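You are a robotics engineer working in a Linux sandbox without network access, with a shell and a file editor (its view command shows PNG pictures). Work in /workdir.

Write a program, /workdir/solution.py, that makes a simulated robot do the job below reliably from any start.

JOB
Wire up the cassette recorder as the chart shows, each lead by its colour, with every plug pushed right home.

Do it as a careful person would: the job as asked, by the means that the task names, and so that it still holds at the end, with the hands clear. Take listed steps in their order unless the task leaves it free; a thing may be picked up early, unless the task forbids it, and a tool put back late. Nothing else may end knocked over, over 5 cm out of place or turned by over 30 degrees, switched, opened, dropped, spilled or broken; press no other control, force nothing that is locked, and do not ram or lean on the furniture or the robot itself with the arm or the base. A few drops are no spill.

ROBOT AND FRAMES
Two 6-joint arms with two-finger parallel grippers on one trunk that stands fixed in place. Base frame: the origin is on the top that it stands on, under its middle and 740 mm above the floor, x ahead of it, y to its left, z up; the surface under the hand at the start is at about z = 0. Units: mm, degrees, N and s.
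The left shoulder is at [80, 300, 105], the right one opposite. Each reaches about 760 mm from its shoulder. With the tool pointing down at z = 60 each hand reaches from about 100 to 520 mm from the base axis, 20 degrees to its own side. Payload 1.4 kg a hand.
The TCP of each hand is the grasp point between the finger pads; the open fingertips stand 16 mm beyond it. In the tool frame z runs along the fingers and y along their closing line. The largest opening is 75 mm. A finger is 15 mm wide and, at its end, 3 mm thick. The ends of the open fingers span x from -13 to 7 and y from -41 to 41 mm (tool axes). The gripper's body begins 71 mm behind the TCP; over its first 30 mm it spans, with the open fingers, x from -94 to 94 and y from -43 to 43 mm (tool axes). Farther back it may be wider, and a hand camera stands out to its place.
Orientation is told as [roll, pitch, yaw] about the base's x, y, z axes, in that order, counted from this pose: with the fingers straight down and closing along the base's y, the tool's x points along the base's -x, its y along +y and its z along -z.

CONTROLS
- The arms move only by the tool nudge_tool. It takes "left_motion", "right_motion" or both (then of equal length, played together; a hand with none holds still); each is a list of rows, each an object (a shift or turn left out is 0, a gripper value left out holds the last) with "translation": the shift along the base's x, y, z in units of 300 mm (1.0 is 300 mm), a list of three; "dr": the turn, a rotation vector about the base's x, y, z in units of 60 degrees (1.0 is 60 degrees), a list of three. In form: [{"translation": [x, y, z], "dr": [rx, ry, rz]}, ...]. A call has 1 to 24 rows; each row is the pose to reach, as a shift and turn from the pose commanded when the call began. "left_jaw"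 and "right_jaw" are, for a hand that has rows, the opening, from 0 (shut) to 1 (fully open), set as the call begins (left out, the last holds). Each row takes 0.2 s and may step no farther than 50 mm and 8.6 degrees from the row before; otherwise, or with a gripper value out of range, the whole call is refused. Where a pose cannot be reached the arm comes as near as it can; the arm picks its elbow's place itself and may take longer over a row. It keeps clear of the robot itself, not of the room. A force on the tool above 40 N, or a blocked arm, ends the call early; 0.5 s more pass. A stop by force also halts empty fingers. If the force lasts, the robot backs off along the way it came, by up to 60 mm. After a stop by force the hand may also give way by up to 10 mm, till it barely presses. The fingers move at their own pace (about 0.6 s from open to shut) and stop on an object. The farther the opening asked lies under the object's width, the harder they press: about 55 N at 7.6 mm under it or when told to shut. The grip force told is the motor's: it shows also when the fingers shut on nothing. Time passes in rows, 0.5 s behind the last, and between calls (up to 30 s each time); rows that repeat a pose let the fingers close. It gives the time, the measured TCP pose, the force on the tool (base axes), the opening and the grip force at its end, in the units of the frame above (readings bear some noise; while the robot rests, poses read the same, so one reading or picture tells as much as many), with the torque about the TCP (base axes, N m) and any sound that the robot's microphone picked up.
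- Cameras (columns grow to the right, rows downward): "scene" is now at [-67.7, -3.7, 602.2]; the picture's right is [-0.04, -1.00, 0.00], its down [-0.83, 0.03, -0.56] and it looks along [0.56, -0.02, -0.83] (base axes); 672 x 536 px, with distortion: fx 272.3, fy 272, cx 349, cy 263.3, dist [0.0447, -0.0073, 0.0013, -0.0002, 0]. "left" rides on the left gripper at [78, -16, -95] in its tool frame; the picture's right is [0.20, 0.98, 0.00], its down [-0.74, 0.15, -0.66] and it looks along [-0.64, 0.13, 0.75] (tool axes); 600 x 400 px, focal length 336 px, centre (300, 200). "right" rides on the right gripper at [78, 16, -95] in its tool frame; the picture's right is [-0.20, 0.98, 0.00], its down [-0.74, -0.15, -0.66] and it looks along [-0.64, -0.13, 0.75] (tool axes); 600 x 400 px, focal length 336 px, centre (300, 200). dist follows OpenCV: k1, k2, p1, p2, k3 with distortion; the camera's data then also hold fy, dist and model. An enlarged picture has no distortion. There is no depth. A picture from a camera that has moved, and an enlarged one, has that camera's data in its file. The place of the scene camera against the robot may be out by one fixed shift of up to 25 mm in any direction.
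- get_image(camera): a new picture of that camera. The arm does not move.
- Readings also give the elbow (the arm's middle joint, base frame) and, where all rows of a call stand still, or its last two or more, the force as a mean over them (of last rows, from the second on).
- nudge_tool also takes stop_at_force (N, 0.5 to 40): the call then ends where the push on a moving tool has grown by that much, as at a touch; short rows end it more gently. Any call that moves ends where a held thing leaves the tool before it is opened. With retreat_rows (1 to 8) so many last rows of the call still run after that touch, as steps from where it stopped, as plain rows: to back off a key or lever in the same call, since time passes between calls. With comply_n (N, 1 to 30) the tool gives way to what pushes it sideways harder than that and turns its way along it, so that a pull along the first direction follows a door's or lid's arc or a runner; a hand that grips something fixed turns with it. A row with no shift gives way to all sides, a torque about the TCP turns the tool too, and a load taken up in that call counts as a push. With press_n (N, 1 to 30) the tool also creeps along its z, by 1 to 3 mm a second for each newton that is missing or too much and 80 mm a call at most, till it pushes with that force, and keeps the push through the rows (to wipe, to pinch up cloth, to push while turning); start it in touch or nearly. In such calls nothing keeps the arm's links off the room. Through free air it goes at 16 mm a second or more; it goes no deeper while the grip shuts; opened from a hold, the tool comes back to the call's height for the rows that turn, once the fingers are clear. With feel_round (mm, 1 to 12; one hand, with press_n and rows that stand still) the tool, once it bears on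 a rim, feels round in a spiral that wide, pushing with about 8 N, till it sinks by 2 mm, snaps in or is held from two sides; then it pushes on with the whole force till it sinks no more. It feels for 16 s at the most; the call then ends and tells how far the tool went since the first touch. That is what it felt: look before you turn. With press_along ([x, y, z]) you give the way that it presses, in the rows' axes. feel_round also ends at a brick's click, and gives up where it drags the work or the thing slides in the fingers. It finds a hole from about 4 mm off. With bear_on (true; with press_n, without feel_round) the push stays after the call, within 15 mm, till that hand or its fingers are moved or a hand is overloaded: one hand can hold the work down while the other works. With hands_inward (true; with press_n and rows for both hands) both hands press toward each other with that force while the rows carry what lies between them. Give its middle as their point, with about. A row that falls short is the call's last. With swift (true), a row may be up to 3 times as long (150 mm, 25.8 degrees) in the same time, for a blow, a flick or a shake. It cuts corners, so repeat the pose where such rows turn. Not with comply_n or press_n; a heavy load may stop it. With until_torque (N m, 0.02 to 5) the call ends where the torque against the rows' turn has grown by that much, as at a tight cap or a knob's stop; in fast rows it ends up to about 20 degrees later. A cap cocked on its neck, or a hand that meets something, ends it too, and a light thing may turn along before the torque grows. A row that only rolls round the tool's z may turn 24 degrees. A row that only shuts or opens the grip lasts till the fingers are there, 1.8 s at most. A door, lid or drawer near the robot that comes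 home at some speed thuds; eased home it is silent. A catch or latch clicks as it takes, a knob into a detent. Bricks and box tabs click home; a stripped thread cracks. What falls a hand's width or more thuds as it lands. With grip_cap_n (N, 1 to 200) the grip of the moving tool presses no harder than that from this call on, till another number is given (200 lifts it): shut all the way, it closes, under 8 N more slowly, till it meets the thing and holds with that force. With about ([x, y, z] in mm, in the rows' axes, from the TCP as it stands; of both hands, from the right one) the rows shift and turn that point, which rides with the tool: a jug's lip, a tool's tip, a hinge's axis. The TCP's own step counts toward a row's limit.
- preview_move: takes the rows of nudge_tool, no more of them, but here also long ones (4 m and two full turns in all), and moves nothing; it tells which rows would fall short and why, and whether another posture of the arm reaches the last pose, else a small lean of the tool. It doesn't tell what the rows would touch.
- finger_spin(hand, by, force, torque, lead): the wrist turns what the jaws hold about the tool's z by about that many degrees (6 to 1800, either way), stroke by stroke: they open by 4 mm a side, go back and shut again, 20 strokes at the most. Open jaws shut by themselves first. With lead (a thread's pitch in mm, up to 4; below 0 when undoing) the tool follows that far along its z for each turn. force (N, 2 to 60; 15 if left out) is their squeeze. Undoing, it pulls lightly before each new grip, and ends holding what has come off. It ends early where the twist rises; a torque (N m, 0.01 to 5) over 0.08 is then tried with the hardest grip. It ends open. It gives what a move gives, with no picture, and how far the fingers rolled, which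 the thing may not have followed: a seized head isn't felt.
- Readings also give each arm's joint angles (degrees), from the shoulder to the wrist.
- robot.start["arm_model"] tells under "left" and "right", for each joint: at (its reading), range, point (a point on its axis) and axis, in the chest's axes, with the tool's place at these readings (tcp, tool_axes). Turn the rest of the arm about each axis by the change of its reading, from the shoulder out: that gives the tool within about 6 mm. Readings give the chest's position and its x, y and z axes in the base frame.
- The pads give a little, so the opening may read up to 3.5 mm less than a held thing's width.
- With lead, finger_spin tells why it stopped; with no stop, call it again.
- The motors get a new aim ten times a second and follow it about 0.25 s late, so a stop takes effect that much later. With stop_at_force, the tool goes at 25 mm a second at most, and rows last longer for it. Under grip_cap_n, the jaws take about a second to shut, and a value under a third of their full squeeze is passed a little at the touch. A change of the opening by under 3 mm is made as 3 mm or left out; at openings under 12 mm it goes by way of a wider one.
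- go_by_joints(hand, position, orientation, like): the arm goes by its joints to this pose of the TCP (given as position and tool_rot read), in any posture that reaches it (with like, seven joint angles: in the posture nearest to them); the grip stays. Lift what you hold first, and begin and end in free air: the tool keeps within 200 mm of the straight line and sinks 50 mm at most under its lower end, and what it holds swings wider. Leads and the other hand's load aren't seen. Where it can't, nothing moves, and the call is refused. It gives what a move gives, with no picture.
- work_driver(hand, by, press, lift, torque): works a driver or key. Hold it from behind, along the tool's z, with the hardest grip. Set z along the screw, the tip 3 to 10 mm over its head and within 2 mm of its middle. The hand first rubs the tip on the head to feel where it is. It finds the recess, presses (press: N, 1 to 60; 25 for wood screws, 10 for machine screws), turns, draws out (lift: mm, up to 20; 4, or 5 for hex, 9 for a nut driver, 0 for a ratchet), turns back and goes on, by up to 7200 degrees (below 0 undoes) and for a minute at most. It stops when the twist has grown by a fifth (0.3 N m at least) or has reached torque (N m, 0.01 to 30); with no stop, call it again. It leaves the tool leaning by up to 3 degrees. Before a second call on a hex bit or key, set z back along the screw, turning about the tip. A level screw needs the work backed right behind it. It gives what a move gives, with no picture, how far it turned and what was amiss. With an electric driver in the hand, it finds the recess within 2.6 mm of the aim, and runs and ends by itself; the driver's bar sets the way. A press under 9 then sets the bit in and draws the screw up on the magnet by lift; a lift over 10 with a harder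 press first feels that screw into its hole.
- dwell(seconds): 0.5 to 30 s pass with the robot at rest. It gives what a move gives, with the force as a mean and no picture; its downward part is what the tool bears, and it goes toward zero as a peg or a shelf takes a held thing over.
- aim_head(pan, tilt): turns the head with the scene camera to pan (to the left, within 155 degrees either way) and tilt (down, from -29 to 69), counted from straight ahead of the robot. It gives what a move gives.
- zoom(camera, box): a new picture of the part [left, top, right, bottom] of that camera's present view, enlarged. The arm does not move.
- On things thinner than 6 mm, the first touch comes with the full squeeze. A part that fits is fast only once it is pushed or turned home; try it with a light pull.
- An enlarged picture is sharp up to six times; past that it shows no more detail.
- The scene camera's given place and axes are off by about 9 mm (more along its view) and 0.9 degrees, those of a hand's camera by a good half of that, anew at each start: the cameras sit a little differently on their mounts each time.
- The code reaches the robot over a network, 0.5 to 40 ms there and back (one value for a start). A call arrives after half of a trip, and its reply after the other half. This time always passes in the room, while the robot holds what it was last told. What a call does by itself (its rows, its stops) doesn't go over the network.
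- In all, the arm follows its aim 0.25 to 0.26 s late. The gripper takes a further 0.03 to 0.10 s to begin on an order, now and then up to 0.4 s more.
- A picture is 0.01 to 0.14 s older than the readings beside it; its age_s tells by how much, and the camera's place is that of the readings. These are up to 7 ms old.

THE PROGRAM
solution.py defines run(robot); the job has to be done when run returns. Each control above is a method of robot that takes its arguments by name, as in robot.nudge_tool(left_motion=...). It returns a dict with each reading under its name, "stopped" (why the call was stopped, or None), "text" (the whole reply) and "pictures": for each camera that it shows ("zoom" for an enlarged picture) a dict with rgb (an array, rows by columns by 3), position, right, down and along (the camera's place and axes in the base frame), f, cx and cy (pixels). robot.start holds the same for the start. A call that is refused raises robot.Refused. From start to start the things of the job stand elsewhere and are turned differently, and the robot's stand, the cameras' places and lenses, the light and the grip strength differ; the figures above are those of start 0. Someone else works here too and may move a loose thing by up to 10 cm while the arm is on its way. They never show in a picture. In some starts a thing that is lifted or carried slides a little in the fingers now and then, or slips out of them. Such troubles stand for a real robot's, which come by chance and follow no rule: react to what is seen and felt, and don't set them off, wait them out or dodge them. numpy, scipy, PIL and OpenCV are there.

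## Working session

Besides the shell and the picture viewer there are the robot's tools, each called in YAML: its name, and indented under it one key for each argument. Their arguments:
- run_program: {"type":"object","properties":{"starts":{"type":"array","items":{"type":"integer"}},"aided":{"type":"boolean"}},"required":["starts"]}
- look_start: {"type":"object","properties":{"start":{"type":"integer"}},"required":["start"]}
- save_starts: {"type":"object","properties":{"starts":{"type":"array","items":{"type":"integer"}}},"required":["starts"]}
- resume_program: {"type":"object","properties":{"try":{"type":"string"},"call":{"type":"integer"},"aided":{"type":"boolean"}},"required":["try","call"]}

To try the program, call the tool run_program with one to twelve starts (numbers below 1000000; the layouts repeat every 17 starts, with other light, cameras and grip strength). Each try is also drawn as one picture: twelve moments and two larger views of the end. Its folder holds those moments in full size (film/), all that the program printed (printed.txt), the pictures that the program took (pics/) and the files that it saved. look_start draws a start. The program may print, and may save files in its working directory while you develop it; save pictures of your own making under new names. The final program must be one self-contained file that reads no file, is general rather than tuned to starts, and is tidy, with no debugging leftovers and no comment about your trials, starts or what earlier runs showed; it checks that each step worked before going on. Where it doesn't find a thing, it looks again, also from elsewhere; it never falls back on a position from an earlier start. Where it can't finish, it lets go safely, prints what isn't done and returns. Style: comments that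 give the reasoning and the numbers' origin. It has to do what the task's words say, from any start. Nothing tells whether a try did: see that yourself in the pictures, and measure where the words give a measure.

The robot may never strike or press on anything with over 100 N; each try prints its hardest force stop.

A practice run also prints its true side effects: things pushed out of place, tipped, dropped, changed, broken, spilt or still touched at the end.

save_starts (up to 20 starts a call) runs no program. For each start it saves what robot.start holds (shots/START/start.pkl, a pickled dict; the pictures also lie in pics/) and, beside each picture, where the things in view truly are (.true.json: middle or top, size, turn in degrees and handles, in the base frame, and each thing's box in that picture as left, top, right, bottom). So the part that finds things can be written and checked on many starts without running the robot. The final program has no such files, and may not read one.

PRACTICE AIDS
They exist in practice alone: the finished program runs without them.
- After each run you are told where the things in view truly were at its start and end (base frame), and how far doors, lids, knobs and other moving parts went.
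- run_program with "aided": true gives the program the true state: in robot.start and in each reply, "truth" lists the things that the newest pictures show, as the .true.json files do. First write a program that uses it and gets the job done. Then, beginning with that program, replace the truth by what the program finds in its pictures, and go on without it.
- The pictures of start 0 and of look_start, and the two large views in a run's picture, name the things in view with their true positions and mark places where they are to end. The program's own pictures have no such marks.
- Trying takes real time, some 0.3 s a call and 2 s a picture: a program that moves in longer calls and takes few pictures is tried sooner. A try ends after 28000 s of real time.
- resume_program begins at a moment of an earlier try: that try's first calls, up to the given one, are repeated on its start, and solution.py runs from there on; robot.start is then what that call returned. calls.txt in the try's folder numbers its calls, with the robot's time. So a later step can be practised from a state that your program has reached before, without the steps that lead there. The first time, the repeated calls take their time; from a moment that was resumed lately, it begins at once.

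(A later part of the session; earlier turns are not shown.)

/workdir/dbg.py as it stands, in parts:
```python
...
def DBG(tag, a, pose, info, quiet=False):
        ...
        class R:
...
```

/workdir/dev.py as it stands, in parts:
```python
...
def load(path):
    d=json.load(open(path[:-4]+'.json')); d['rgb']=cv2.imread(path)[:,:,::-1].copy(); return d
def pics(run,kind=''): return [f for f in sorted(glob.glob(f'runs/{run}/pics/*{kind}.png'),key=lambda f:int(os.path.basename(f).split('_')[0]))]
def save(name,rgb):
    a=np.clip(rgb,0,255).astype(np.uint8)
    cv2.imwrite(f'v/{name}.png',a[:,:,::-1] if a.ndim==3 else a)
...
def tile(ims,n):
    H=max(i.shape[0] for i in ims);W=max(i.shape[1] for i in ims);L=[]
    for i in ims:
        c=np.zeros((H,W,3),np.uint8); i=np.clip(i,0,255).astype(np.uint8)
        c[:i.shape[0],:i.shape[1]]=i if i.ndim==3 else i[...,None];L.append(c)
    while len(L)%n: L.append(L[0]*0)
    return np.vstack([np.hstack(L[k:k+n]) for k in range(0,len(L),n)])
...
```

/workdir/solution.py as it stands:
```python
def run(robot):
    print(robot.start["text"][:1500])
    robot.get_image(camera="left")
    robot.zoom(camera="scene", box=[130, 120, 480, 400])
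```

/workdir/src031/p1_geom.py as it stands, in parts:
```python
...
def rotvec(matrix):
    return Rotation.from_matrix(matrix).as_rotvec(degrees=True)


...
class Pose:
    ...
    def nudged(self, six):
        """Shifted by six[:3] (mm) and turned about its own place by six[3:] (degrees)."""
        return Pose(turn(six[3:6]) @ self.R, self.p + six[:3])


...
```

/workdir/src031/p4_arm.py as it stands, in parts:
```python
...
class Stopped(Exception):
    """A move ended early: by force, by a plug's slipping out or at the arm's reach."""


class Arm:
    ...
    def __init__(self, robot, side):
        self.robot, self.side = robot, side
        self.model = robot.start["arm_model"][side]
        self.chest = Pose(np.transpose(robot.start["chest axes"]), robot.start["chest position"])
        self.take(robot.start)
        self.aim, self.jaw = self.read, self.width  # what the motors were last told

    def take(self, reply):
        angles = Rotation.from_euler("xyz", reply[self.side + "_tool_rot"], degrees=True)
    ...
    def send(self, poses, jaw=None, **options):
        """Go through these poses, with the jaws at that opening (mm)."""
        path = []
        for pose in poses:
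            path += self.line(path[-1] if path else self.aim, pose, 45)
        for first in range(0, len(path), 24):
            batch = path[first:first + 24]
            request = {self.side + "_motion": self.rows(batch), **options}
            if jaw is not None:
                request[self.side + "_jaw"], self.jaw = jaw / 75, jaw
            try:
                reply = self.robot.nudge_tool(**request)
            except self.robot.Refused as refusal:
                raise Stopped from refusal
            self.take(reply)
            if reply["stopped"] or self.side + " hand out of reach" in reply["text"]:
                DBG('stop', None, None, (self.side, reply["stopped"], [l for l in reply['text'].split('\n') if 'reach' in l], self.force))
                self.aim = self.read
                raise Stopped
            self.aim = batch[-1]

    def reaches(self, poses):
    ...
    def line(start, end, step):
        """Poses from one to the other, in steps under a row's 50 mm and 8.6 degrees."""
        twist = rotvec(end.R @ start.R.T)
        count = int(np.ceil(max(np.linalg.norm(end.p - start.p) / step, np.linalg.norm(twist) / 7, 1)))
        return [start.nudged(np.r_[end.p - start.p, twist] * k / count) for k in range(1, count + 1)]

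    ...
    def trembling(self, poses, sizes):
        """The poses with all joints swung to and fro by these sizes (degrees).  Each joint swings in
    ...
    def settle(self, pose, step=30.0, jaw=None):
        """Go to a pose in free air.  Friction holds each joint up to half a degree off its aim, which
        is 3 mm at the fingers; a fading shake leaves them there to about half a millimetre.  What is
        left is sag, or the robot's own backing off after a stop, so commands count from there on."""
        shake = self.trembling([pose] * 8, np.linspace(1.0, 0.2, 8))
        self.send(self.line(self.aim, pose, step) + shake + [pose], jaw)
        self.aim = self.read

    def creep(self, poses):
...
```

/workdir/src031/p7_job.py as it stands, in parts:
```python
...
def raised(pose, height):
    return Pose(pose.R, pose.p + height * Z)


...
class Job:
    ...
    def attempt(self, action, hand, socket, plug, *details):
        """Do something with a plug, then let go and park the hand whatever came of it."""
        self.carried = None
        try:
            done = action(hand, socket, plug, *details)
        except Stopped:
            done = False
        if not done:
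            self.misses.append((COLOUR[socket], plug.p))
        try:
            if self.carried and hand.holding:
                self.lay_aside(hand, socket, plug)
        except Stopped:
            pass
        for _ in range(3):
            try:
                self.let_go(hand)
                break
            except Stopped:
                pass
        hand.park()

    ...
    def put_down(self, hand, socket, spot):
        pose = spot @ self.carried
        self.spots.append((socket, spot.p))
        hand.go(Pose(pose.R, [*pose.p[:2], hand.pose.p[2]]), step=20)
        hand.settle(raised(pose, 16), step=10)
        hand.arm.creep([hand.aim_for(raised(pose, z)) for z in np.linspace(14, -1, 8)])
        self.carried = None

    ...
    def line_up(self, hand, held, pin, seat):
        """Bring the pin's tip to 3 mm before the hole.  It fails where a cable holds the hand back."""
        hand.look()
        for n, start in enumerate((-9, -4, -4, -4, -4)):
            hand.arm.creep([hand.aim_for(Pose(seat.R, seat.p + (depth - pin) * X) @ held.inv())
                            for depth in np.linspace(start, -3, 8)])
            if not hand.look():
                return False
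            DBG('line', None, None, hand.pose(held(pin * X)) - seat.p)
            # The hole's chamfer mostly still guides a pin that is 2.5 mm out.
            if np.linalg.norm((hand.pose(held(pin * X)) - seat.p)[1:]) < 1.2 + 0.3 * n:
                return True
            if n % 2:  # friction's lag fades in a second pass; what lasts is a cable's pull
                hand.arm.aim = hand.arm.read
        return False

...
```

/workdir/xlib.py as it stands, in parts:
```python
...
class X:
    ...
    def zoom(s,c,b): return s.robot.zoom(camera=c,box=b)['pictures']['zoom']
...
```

```bash
cd /workdir && cp final031.py solution.py && cat > cl2.py <<'E'
import sys,re
for r in sys.argv[1:]:
    L=[l.split() for l in open(f'runs/{r}/calls.txt')]
    s=''.join({'nudge_tool':'n','preview_move':'p','zoom':'z','get_image':'i','aim_head':'a'}[l[3]] for l in L)
    print('==',r)
    for m in re.finditer('zzzz',s):
        e=m.start()
        if e>40: print(e,' '.join(f'{float(L[k][1])-float(L[k-1][1]):.1f}' if s[k]=='n' else s[k] for k in range(e-15,e)))
E
python3 cl2.py 031_start1026 031_start1028
```

```text
== 031_start1026
73 4.3 i 2.0 1.4 1.4 i 2.0 i 2.7 1.7 p 1.1 1.2 p 2.6
137 1.8 i 1.9 i 1.8 i 1.9 i 3.0 1.6 p 1.2 1.1 p 1.9
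156 p 2.6 2.9 i 3.7 i 3.5 2.8 1.8 1.7 p 1.5 1.4 p 2.8
183 1.7 i 2.2 1.3 1.4 i 2.1 i 2.7 1.8 p 1.2 1.1 p 2.6
215 3.0 2.8 1.8 p 0.9 1.4 1.2 2.9 2.4 2.2 p 1.4 1.3 p 2.0
255 4.1 i 1.9 1.4 1.3 i 1.8 i 2.3 1.8 p 1.2 1.1 p 1.7
297 4.1 i 2.0 1.4 1.3 i 1.9 i 2.3 1.7 p 1.1 1.2 p 1.7
335 4.0 i 1.8 1.3 1.4 i 1.8 i 2.4 2.1 p 1.1 1.1 p 2.1
426 i 3.3 1.1 1.4 p p 1.8 3.2 2.3 1.8 p 1.4 1.3 p 2.1
464 4.1 i 1.9 1.3 1.4 i 1.9 i 2.5 1.7 p 1.3 1.2 p 2.4
506 4.1 i 1.9 1.4 1.4 i 1.8 i 2.4 1.7 p 1.1 1.2 p 1.6
544 4.0 i 1.8 1.3 1.4 i 1.7 i 2.4 1.8 p 1.2 1.1 p 1.6
563 p 1.6 2.9 i 3.1 i 2.9 2.8 1.2 1.8 p 1.4 1.3 p 1.5
582 p 2.6 2.9 i 3.6 i 3.4 2.8 1.7 1.8 p 1.4 1.3 p 2.6
622 1.8 1.4 1.3 i 2.0 i 2.1 i 2.6 1.8 p 1.2 1.1 p 1.9
651 3.1 2.8 1.8 p 1.1 1.4 1.8 2.7 2.4 1.8 p 1.3 1.4 p 2.2
682 3.5 2.7 1.8 p 2.0 1.3 1.2 2.8 2.3 1.8 p 1.4 1.3 p 2.5
724 4.3 i 1.9 1.3 1.4 i 2.0 i 2.6 1.8 p 1.1 1.2 p 2.2
765 4.4 i 2.1 1.4 1.4 i 2.0 i 2.6 1.7 p 1.1 1.2 p 2.8
803 4.2 i 2.0 1.4 1.4 i 2.1 i 2.7 1.7 p 1.1 1.2 p 2.4
== 031_start1028
69 4.2 i 2.0 1.3 1.4 i 1.9 i 2.5 1.7 p 1.1 1.2 p 1.8
115 4.3 i 2.0 1.3 1.4 i 1.8 i 2.6 1.7 p 1.1 1.2 p 1.9
157 1.9 1.4 1.4 i 2.2 i 2.0 i 2.6 1.8 p 1.2 1.1 p 2.2
195 4.3 i 2.3 1.3 1.4 i 2.1 i 2.8 1.7 p 1.1 1.2 p 2.5
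227 2.8 2.8 1.8 p 1.7 1.4 1.7 3.0 2.4 1.5 p 1.3 1.3 p 1.9
265 4.2 i 1.8 1.3 1.4 i 1.9 i 2.4 1.7 p 1.1 1.2 p 2.3
298 2.9 2.8 1.7 p 1.0 1.3 1.6 2.9 2.4 1.8 p 1.4 1.3 p 2.1
330 2.8 2.8 1.8 p 1.2 1.3 1.4 2.9 2.4 1.7 p 1.3 1.4 p 2.2
373 4.0 i 1.8 1.3 1.4 i 2.0 i 2.7 1.7 p 1.2 1.1 p 2.9
411 3.9 i 1.8 1.3 1.4 i 1.8 i 2.5 1.8 p 1.2 1.1 p 1.6
457 4.0 i 1.8 1.3 1.4 i 1.7 i 2.3 1.7 p 1.1 1.2 p 1.7
497 4.1 i 1.8 1.3 1.4 i 1.9 i 2.4 1.7 p 1.2 1.2 p 2.5
528 3.1 2.7 1.8 p 1.0 1.3 2.0 2.7 2.4 1.8 p 1.4 1.3 p 2.3
557 3.3 2.8 1.7 p 1.3 1.4 1.5 2.8 2.4 1.7 p 1.4 1.4 p 2.3
597 4.2 i 2.0 1.4 1.4 i 2.0 i 2.5 1.8 p 1.2 1.1 p 2.4
639 3.9 i 1.6 1.4 1.4 i 1.8 i 2.4 1.8 p 1.2 1.1 p 1.6
677 3.1 2.8 1.7 p 2.0 1.3 1.6 2.8 2.4 1.7 p 1.4 1.3 p 2.3
712 1.4 0.9 p p p p 2.6 3.1 1.1 1.7 p 1.3 1.2 p 2.1
739 1.7 i 1.9 1.4 1.4 i 2.0 i 2.4 1.8 p 1.2 1.1 p 2.3
789 p p p p 1.1 0.8 1.5 p p p p 1.2 0.7 p 2.2
835 1.8 i 2.0 i 1.9 i 1.9 i 2.6 1.7 p 1.1 1.2 p 2.4
866 3.4 2.8 1.7 p 0.9 1.4 1.3 2.8 2.4 1.8 p 1.4 1.3 p 2.4
904 4.4 i 2.1 1.3 1.4 i 2.0 i 2.5 1.7 p 1.1 1.2 p 2.0
```

```bash
cd /workdir && cat > solution.py <<'E'
def run(robot):
    print("\n".join(l for l in robot.start["text"].split("\n") if "chest" not in l and "elbow" not in l))
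    robot.get_image(camera="left")
    robot.get_image(camera="right")
    robot.zoom(camera="scene", box=[170, 160, 480, 400])
E
```

```text
(no output)
```

resume_program:
  try: "031_start1028"
  call: 706

```text
start 1028: the program ran to its end; ended at 898 s after 3 calls; force stops 1, the hardest at 50 N; side effects: red lead a is still touched; white lead is still touched; red lead is still touched; blue lead is still touched; picture: runs/033_start1028/film.png
truly, at the start (base frame, mm): white lead middle [167.0, 111.0, 5.0]; white plug middle [270.0, 120.0, 7.0], turned -99.0 degrees; white plug middle [254.0, 62.0, 7.0], turned -101.0 degrees; red lead middle [245.0, 67.0, 3.0]; red plug middle [345.0, 90.0, 6.0], turned -95.0 degrees; red plug middle [340.0, 30.0, 6.0], turned -95.0 degrees; blue lead middle [176.0, 169.0, 3.0]; blue plug middle [258.0, 230.0, 6.0], turned -71.0 degrees; blue plug middle [278.0, 173.0, 6.0], turned -71.0 degrees; green lead middle [180.0, -233.0, 4.0]; green plug middle [281.0, -234.0, 7.0], turned -106.0 degrees; green plug middle [265.0, -292.0, 6.0], turned -108.0 degrees; yellow lead middle [248.0, -46.0, 3.0]; yellow plug middle [344.0, -13.0, 6.0], turned -88.0 degrees; yellow plug middle [346.0, -73.0, 6.0], turned -88.0 degrees; black lead middle [198.0, -167.0, 4.0]
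truly, at the end (base frame, mm): white lead middle [320.0, 146.0, 23.0]; white plug middle [393.0, 224.0, 38.0], turned -90.0 degrees; white plug middle [393.0, 69.0, 38.0], turned -91.0 degrees; red lead middle [303.0, 57.0, 65.0]; red plug middle [357.0, 95.0, 24.0], turned -14.0 degrees; red plug middle [393.0, 25.0, 38.0], turned -90.0 degrees; blue lead middle [311.0, 205.0, 18.0]; blue plug middle [393.0, 300.0, 38.0], turned -90.0 degrees; blue plug middle [393.0, 113.0, 37.0], turned -90.0 degrees; green lead middle [311.0, -204.0, 22.0]; green plug middle [393.0, -107.0, 38.0], turned -90.0 degrees; green plug middle [393.0, -304.0, 38.0], turned -90.0 degrees; yellow lead middle [303.0, -93.0, 20.0]; yellow plug middle [393.0, -19.0, 38.0], turned -90.0 degrees; yellow plug middle [393.0, -165.0, 38.0], turned -90.0 degrees; black lead middle [306.0, -147.0, 21.0]
time_s: 897.5
left_position: [356.0, 104.5, 45.7]
left_tool_rot: [-14.1, -25.9, 57.1]
left_ft_force: [-3.7, -0.4, 4.3]
left_torque: [-0.01, 0.0, -0.01]
left_gripper_width: 11.5
left_grasp_force: 57.9
left_joint angles: [39.1, 9.1, 0.0, 114.0, 44.2, 116.6, 90.0]
right_position: [292.9, -349.1, 278.1]
right_tool_rot: [0.1, -55.1, -9.9]
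right_ft_force: [-0.5, 0.3, 0.2]
right_torque: [-0.01, 0.02, -0.01]
right_gripper_width: 24.5
right_grasp_force: 0.2
right_joint angles: [-13.9, -38.3, 0.0, 108.5, 54.9, 86.6, -2.3]
left joints allow a turn about the tool's z of: [220.0, -20.0]
head pan, tilt: [0.0, 51.9]
stops so far: 1, the hardest at 50 N
stopped in row 3 (left hand): the force on the tool passed its limit at 50 N (the readings are from after the stop); the commanded pose is now the measured one
```

resume_program:
  try: "031_start1026"
  call: 557

```text
start 1026: the program ran to its end; ended at 758 s after 3 calls; force stops 1, the hardest at 40 N; side effects: green lead a is still touched; picture: runs/034_start1026/film.png
truly, at the start (base frame, mm): white lead middle [144.0, 61.0, 3.0]; white plug middle [245.0, 73.0, 6.0], turned -100.0 degrees; white plug middle [234.0, 14.0, 7.0], turned -100.0 degrees; red lead middle [245.0, 18.0, 3.0]; red plug middle [337.0, 62.0, 6.0], turned -82.0 degrees; red plug middle [346.0, 3.0, 6.0], turned -82.0 degrees; blue lead middle [174.0, 228.0, 3.0]; blue plug middle [273.0, 252.0, 6.0], turned -94.0 degrees; blue plug middle [269.0, 192.0, 6.0], turned -94.0 degrees; green lead middle [236.0, -370.0, 3.0]; green plug middle [332.0, -334.0, 6.0], turned -87.0 degrees; green plug middle [335.0, -394.0, 6.0], turned -87.0 degrees; yellow lead middle [226.0, -96.0, 3.0]; yellow plug middle [324.0, -65.0, 6.0], turned -90.0 degrees; yellow plug middle [324.0, -125.0, 6.0], turned -90.0 degrees; black lead middle [182.0, -194.0, 3.0]
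truly, at the end (base frame, mm): white lead middle [307.0, 100.0, 17.0]; white plug middle [393.0, 174.0, 38.0], turned -90.0 degrees; white plug middle [393.0, 19.0, 38.0], turned -91.0 degrees; red lead middle [260.0, 12.0, 3.0]; red plug middle [349.0, 65.0, 7.0], turned -81.0 degrees; red plug middle [361.0, 4.0, 7.0], turned -73.0 degrees; blue lead middle [271.0, 264.0, 14.0]; blue plug middle [393.0, 250.0, 38.0], turned -90.0 degrees; blue plug middle [286.0, 166.0, 7.0], turned -140.0 degrees; green lead middle [282.0, -350.0, 15.0]; green plug middle [358.0, -320.0, 8.0], turned -95.0 degrees; yellow lead middle [303.0, -142.0, 20.0]; yellow plug middle [393.0, -69.0, 38.0], turned -90.0 degrees; yellow plug middle [393.0, -215.0, 38.0], turned -90.0 degrees; black lead middle [306.0, -197.0, 20.0]; black plug middle [391.0, -113.0, 38.0], turned -90.0 degrees
time_s: 757.4
left_position: [293.5, 351.8, 281.9]
left_tool_rot: [0.2, -55.4, 9.9]
left_ft_force: [0.0, 0.2, -0.5]
left_mean force: [-0.17, -0.13, -0.27]
left_torque: [0.0, 0.04, 0.0]
left_gripper_width: 24.6
left_grasp_force: 0.0
left_joint angles: [-14.6, -37.9, 0.0, 107.6, 55.0, 86.4, -2.6]
right_position: [345.5, -319.2, 15.4]
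right_tool_rot: [1.1, -46.6, -8.6]
right_ft_force: [0.5, 0.9, -1.7]
right_mean force: [-2.28, 0.14, 3.43]
right_torque: [-0.01, -0.01, 0.01]
right_gripper_width: 11.2
right_grasp_force: 58.1
right_joint angles: [-2.6, -19.2, 0.0, 157.1, -4.5, 93.2, 4.1]
right joints allow a turn about the tool's z of: [120.0, -130.0]
head pan, tilt: [0.0, 52.0]
stops so far: 1, the hardest at 40 N
stopped in row 3 (right hand): the force on the tool passed its limit at 40 N (the readings are from after the stop); the commanded pose is now the measured one
```

```bash
cd /workdir && cp final031.py solution.py && python3 - <<'E'
from dev import *
a=pics('033_start1028'); b=pics('034_start1026'); print(a,b)
h=[f for f in pics('031_start1028') if 680<=int(os.path.basename(f).split('_')[0])<=720]; print(h)
sel=[f for f in a if 'zoom' in f][-1:]+[f for f in a if 'left' in f][-1:]+[f for f in b if 'right' in f][-1:]
sel+=[f for f in h if 'left' in f][1:3]+[f for f in h if 'zoom' in f and 690<int(os.path.basename(f).split('_')[0])<700][:1]
save('a',tile([load(f)['rgb'] for f in sel],3))
E
```

```text
['runs/033_start1028/pics/762_left.png', 'runs/033_start1028/pics/763_right.png', 'runs/033_start1028/pics/764_zoom.png'] ['runs/034_start1026/pics/609_left.png', 'runs/034_start1026/pics/610_right.png', 'runs/034_start1026/pics/611_zoom.png']
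['runs/031_start1028/pics/682_left.png', 'runs/031_start1028/pics/684_left.png', 'runs/031_start1028/pics/692_zoom.png', 'runs/031_start1028/pics/693_zoom.png', 'runs/031_start1028/pics/694_zoom.png', 'runs/031_start1028/pics/695_zoom.png', 'runs/031_start1028/pics/713_left.png', 'runs/031_start1028/pics/715_left.png']
```

View /workdir/v/a.png

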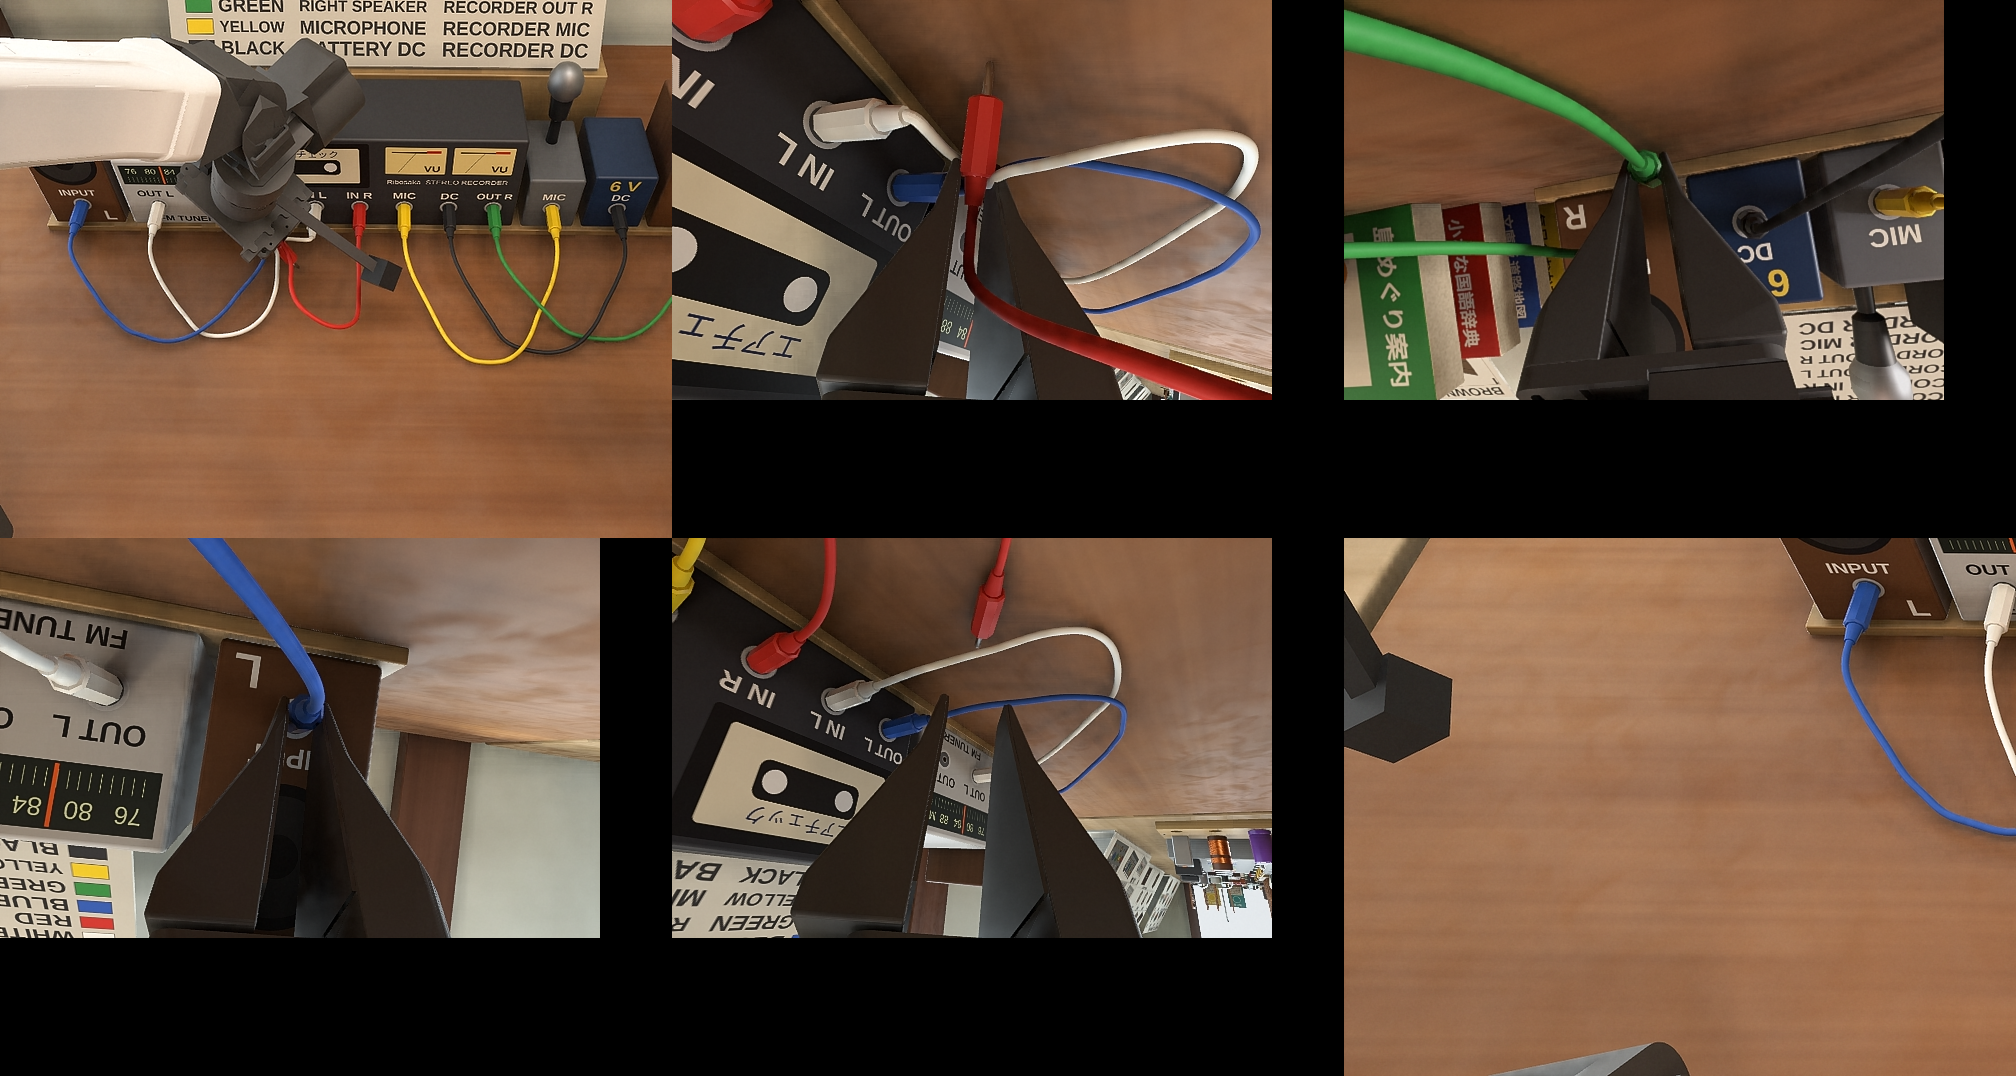

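```bash
cd /workdir && cat > solution.py <<'E'
def run(robot):
    print("\n".join(l for l in robot.start["text"].split("\n") if "chest" not in l and "elbow" not in l and "right" not in l))
    robot.get_image(camera="left")
    robot.zoom(camera="scene", box=[170, 160, 480, 400])
E
python3 - <<'E'
from dev import *
h=[f for f in pics('031_start1028') if 728<=int(os.path.basename(f).split('_')[0])<=775]; print(h)
E
```

```text
['runs/031_start1028/pics/731_zoom.png', 'runs/031_start1028/pics/732_zoom.png', 'runs/031_start1028/pics/733_zoom.png', 'runs/031_start1028/pics/734_zoom.png', 'runs/031_start1028/pics/738_left.png', 'runs/031_start1028/pics/740_left.png', 'runs/031_start1028/pics/749_left.png', 'runs/031_start1028/pics/751_zoom.png', 'runs/031_start1028/pics/767_zoom.png', 'runs/031_start1028/pics/768_zoom.png', 'runs/031_start1028/pics/769_zoom.png', 'runs/031_start1028/pics/770_zoom.png', 'runs/031_start1028/pics/774_left.png']
```

resume_program:
  try: "031_start1028"
  call: 705

```text
start 1028: the program ran to its end; ended at 897 s after 2 calls; force stops 0; side effects: red lead a is still touched; blue lead b is still touched; white lead is still touched; red lead is still touched; blue lead is still touched; picture: runs/035_start1028/film.png
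truly, at the start (base frame, mm): white lead middle [167.0, 111.0, 5.0]; white plug middle [270.0, 120.0, 7.0], turned -99.0 degrees; white plug middle [254.0, 62.0, 7.0], turned -101.0 degrees; red lead middle [245.0, 67.0, 3.0]; red plug middle [345.0, 90.0, 6.0], turned -95.0 degrees; red plug middle [340.0, 30.0, 6.0], turned -95.0 degrees; blue lead middle [176.0, 169.0, 3.0]; blue plug middle [258.0, 230.0, 6.0], turned -71.0 degrees; blue plug middle [278.0, 173.0, 6.0], turned -71.0 degrees; green lead middle [180.0, -233.0, 4.0]; green plug middle [281.0, -234.0, 7.0], turned -106.0 degrees; green plug middle [265.0, -292.0, 6.0], turned -108.0 degrees; yellow lead middle [248.0, -46.0, 3.0]; yellow plug middle [344.0, -13.0, 6.0], turned -88.0 degrees; yellow plug middle [346.0, -73.0, 6.0], turned -88.0 degrees; black lead middle [198.0, -167.0, 4.0]
truly, at the end (base frame, mm): white lead middle [322.0, 146.0, 24.0]; white plug middle [393.0, 224.0, 38.0], turned -90.0 degrees; white plug middle [393.0, 70.0, 38.0], turned -93.0 degrees; red lead middle [306.0, 60.0, 67.0]; red plug middle [360.0, 101.0, 25.0], turned -13.0 degrees; red plug middle [393.0, 25.0, 38.0], turned -90.0 degrees; blue lead middle [312.0, 202.0, 17.0]; blue plug middle [393.0, 300.0, 38.0], turned -90.0 degrees; blue plug middle [393.0, 113.0, 37.0], turned -92.0 degrees; green lead middle [311.0, -204.0, 22.0]; green plug middle [393.0, -107.0, 38.0], turned -90.0 degrees; green plug middle [393.0, -304.0, 38.0], turned -90.0 degrees; yellow lead middle [303.0, -93.0, 20.0]; yellow plug middle [393.0, -19.0, 38.0], turned -90.0 degrees; yellow plug middle [393.0, -165.0, 38.0], turned -90.0 degrees; black lead middle [306.0, -147.0, 21.0]
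time_s: 896.4
left_position: [358.4, 116.9, 42.9]
left_tool_rot: [-9.9, -26.5, 55.5]
left_ft_force: [-13.2, -17.4, 21.2]
left_torque: [-0.17, -0.13, -0.21]
left_gripper_width: 11.5
left_grasp_force: 57.9
left_joint angles: [37.3, 11.1, 0.0, 111.7, 47.6, 116.6, 88.2]
left joints allow a turn about the tool's z of: [220.0, -30.0]
head pan, tilt: [0.0, 51.9]
```

```bash
cd /workdir && python3 - <<'E'
def sub(f,a,b):
    s=open(f).read(); assert s.count(a)==1,(f,a,s.count(a)); open(f,'w').write(s.replace(a,b))
sub('src/p4_arm.py','''    """A move ended early: by force, by a plug's slipping out or at the arm's reach."""''',
'''    """A move fell short: by force, by a plug's slipping out, by a snagged cable or at the arm's reach."""''')
sub('src/p4_arm.py','''        self.aim, self.jaw = self.read, self.width  # what the motors were last told
''','''        self.aim, self.jaw = self.read, self.width  # what the motors were last told
        self.free = self.aim  # where that brings the tool if no cable pulls on it
''')
sub('src/p4_arm.py','''                self.aim = self.read
                raise Stopped
            self.aim = batch[-1]
''','''                self.free = self.aim = self.read
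                raise Stopped
            self.free = self.free.nudged(np.r_[batch[-1].p - self.aim.p, rotvec(batch[-1].R @ self.aim.R.T)])
            self.aim = batch[-1]
''')
sub('src/p4_arm.py','''        is 3 mm at the fingers; a fading shake leaves them there to about half a millimetre.  What is
        left is sag, or the robot's own backing off after a stop, so commands count from there on."""
        shake = self.trembling([pose] * 8, np.linspace(1.0, 0.2, 8))
        self.send(self.line(self.aim, pose, step) + shake + [pose], jaw)
        self.aim = self.read
''','''        is 3 mm at the fingers; a fading shake leaves them there to about half a millimetre."""
        shake = self.trembling([pose] * 8, np.linspace(1.0, 0.2, 8))
        self.send(self.line(self.aim, pose, step) + shake + [pose], jaw)
        self.count_from_here()

    def count_from_here(self):
        """Allow for what holds the resting tool off its aim: sag, the robot's own backing off after a stop,
        or the pull of a held lead.  The wrist gives 4 mm to a newton, so 30 mm mean a snagged cable."""
        DBG('off', None, None, (self.jaw, self.read.p - self.free.p, self.force), quiet=np.linalg.norm(self.read.p - self.free.p) < 6)
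        if self.jaw:
            self.free = self.read
        elif np.linalg.norm(self.read.p - self.free.p) > 30:
            raise Stopped
        self.aim = self.read
''')
sub('src/p7_job.py','''                hand.arm.aim = hand.arm.read
''','''                hand.arm.count_from_here()
''')
sub('src/p7_job.py','''        if not done:
            self.misses.append((COLOUR[socket], plug.p))
''','''        if not done:
            self.misses.append((COLOUR[socket], plug.p))
            hand.arm.aim = hand.arm.free  # pull against no cable any longer
''')
sub('src/p7_job.py','''        hand.settle(raised(pose, 16), step=10)
''','''        hand.go(raised(pose, 16), step=10)
''')
E
./mk.sh; cat sm.py | head -50
```

```text
import sys,re
# one line per attempt; -q: only the lines with something amiss
q='-q' in sys.argv
for run in [a for a in sys.argv[1:] if a[0]!='-']:
    print('==',run)
    lines=[];line='';bad=False
    def flush():
        if line and (bad or not q): print(line)
    for l in open(f'runs/{run}/log.txt'):
        n,tag,rest=l.rstrip().split(' ',2)
        rest=re.sub(r'[()\[\],]','',rest); rest=re.sub(r' +',' ',rest).strip(); w=rest.split()
        if tag=='table':
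            g=re.findall(r'(\d+):(-?[\d.]+)',rest); last=rest
            if line and len(g)<=seated: bad=True
            flush(); seated=len(g); bad=seated+int(w[-1])<12
            line=f'{n} T{len(g)}+{w[-1]}'+''.join(f' !{a}:{b}' for a,b in g if float(b)>0.7)
        elif tag=='plan': line+=f' {w[5]}({float(w[1]):.0f},{float(w[2]):.0f},{w[4]}){w[6][0]} c{w[7]}/{w[8]} r{w[-1]}'
        elif tag=='down':
            if w[-1] in('5','2'): line+=' WEAK'+w[-1]
            if abs(float(w[1]))>2.5 or float(w[2])>1.5 or w[-1]=='False': line+=f' d({w[1]} {w[2]}{" blind"*(w[-1]=="False")})'
        elif tag=='width':
            if abs(float(w[0])-11.7)>.6: line+=' W'+w[0]
        elif tag=='held':
            t=f' H({float(w[0]):.0f} {float(w[2]):.0f} {float(w[3]):.0f} {float(w[4]):.2f}'+(f' s{w[5]}' if float(w[5])<.7 else '')+')'
            line+=t
        elif tag=='line':
            e=(float(w[1])**2+float(w[2])**2)**.5
            if e>=1.8: line+=f' L{e:.1f}'
        elif tag=='enter':
            if ' E(' in line: bad=True
            line+=f' E({w[0]} {w[1]} {w[2]})'
        elif tag=='push': line+=' P'+w[-1]
        elif tag in('seat','lying'): pass
        elif tag=='cross': line+=' X['+rest+']'
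        elif tag=='pinch': line+=f' PINCH[{w[0]} {w[2]}]'
        elif tag=='slide': line+=f' S[{w[0]} {w[1]}]'
        elif tag=='look': line+=' LF' if 'None' in l else ''
        else: line+=f' {tag.upper()}[{rest[:60]}]'; bad=True
    print(line, last[last.index('poses'):] if w[-1]!='0' else '')
```

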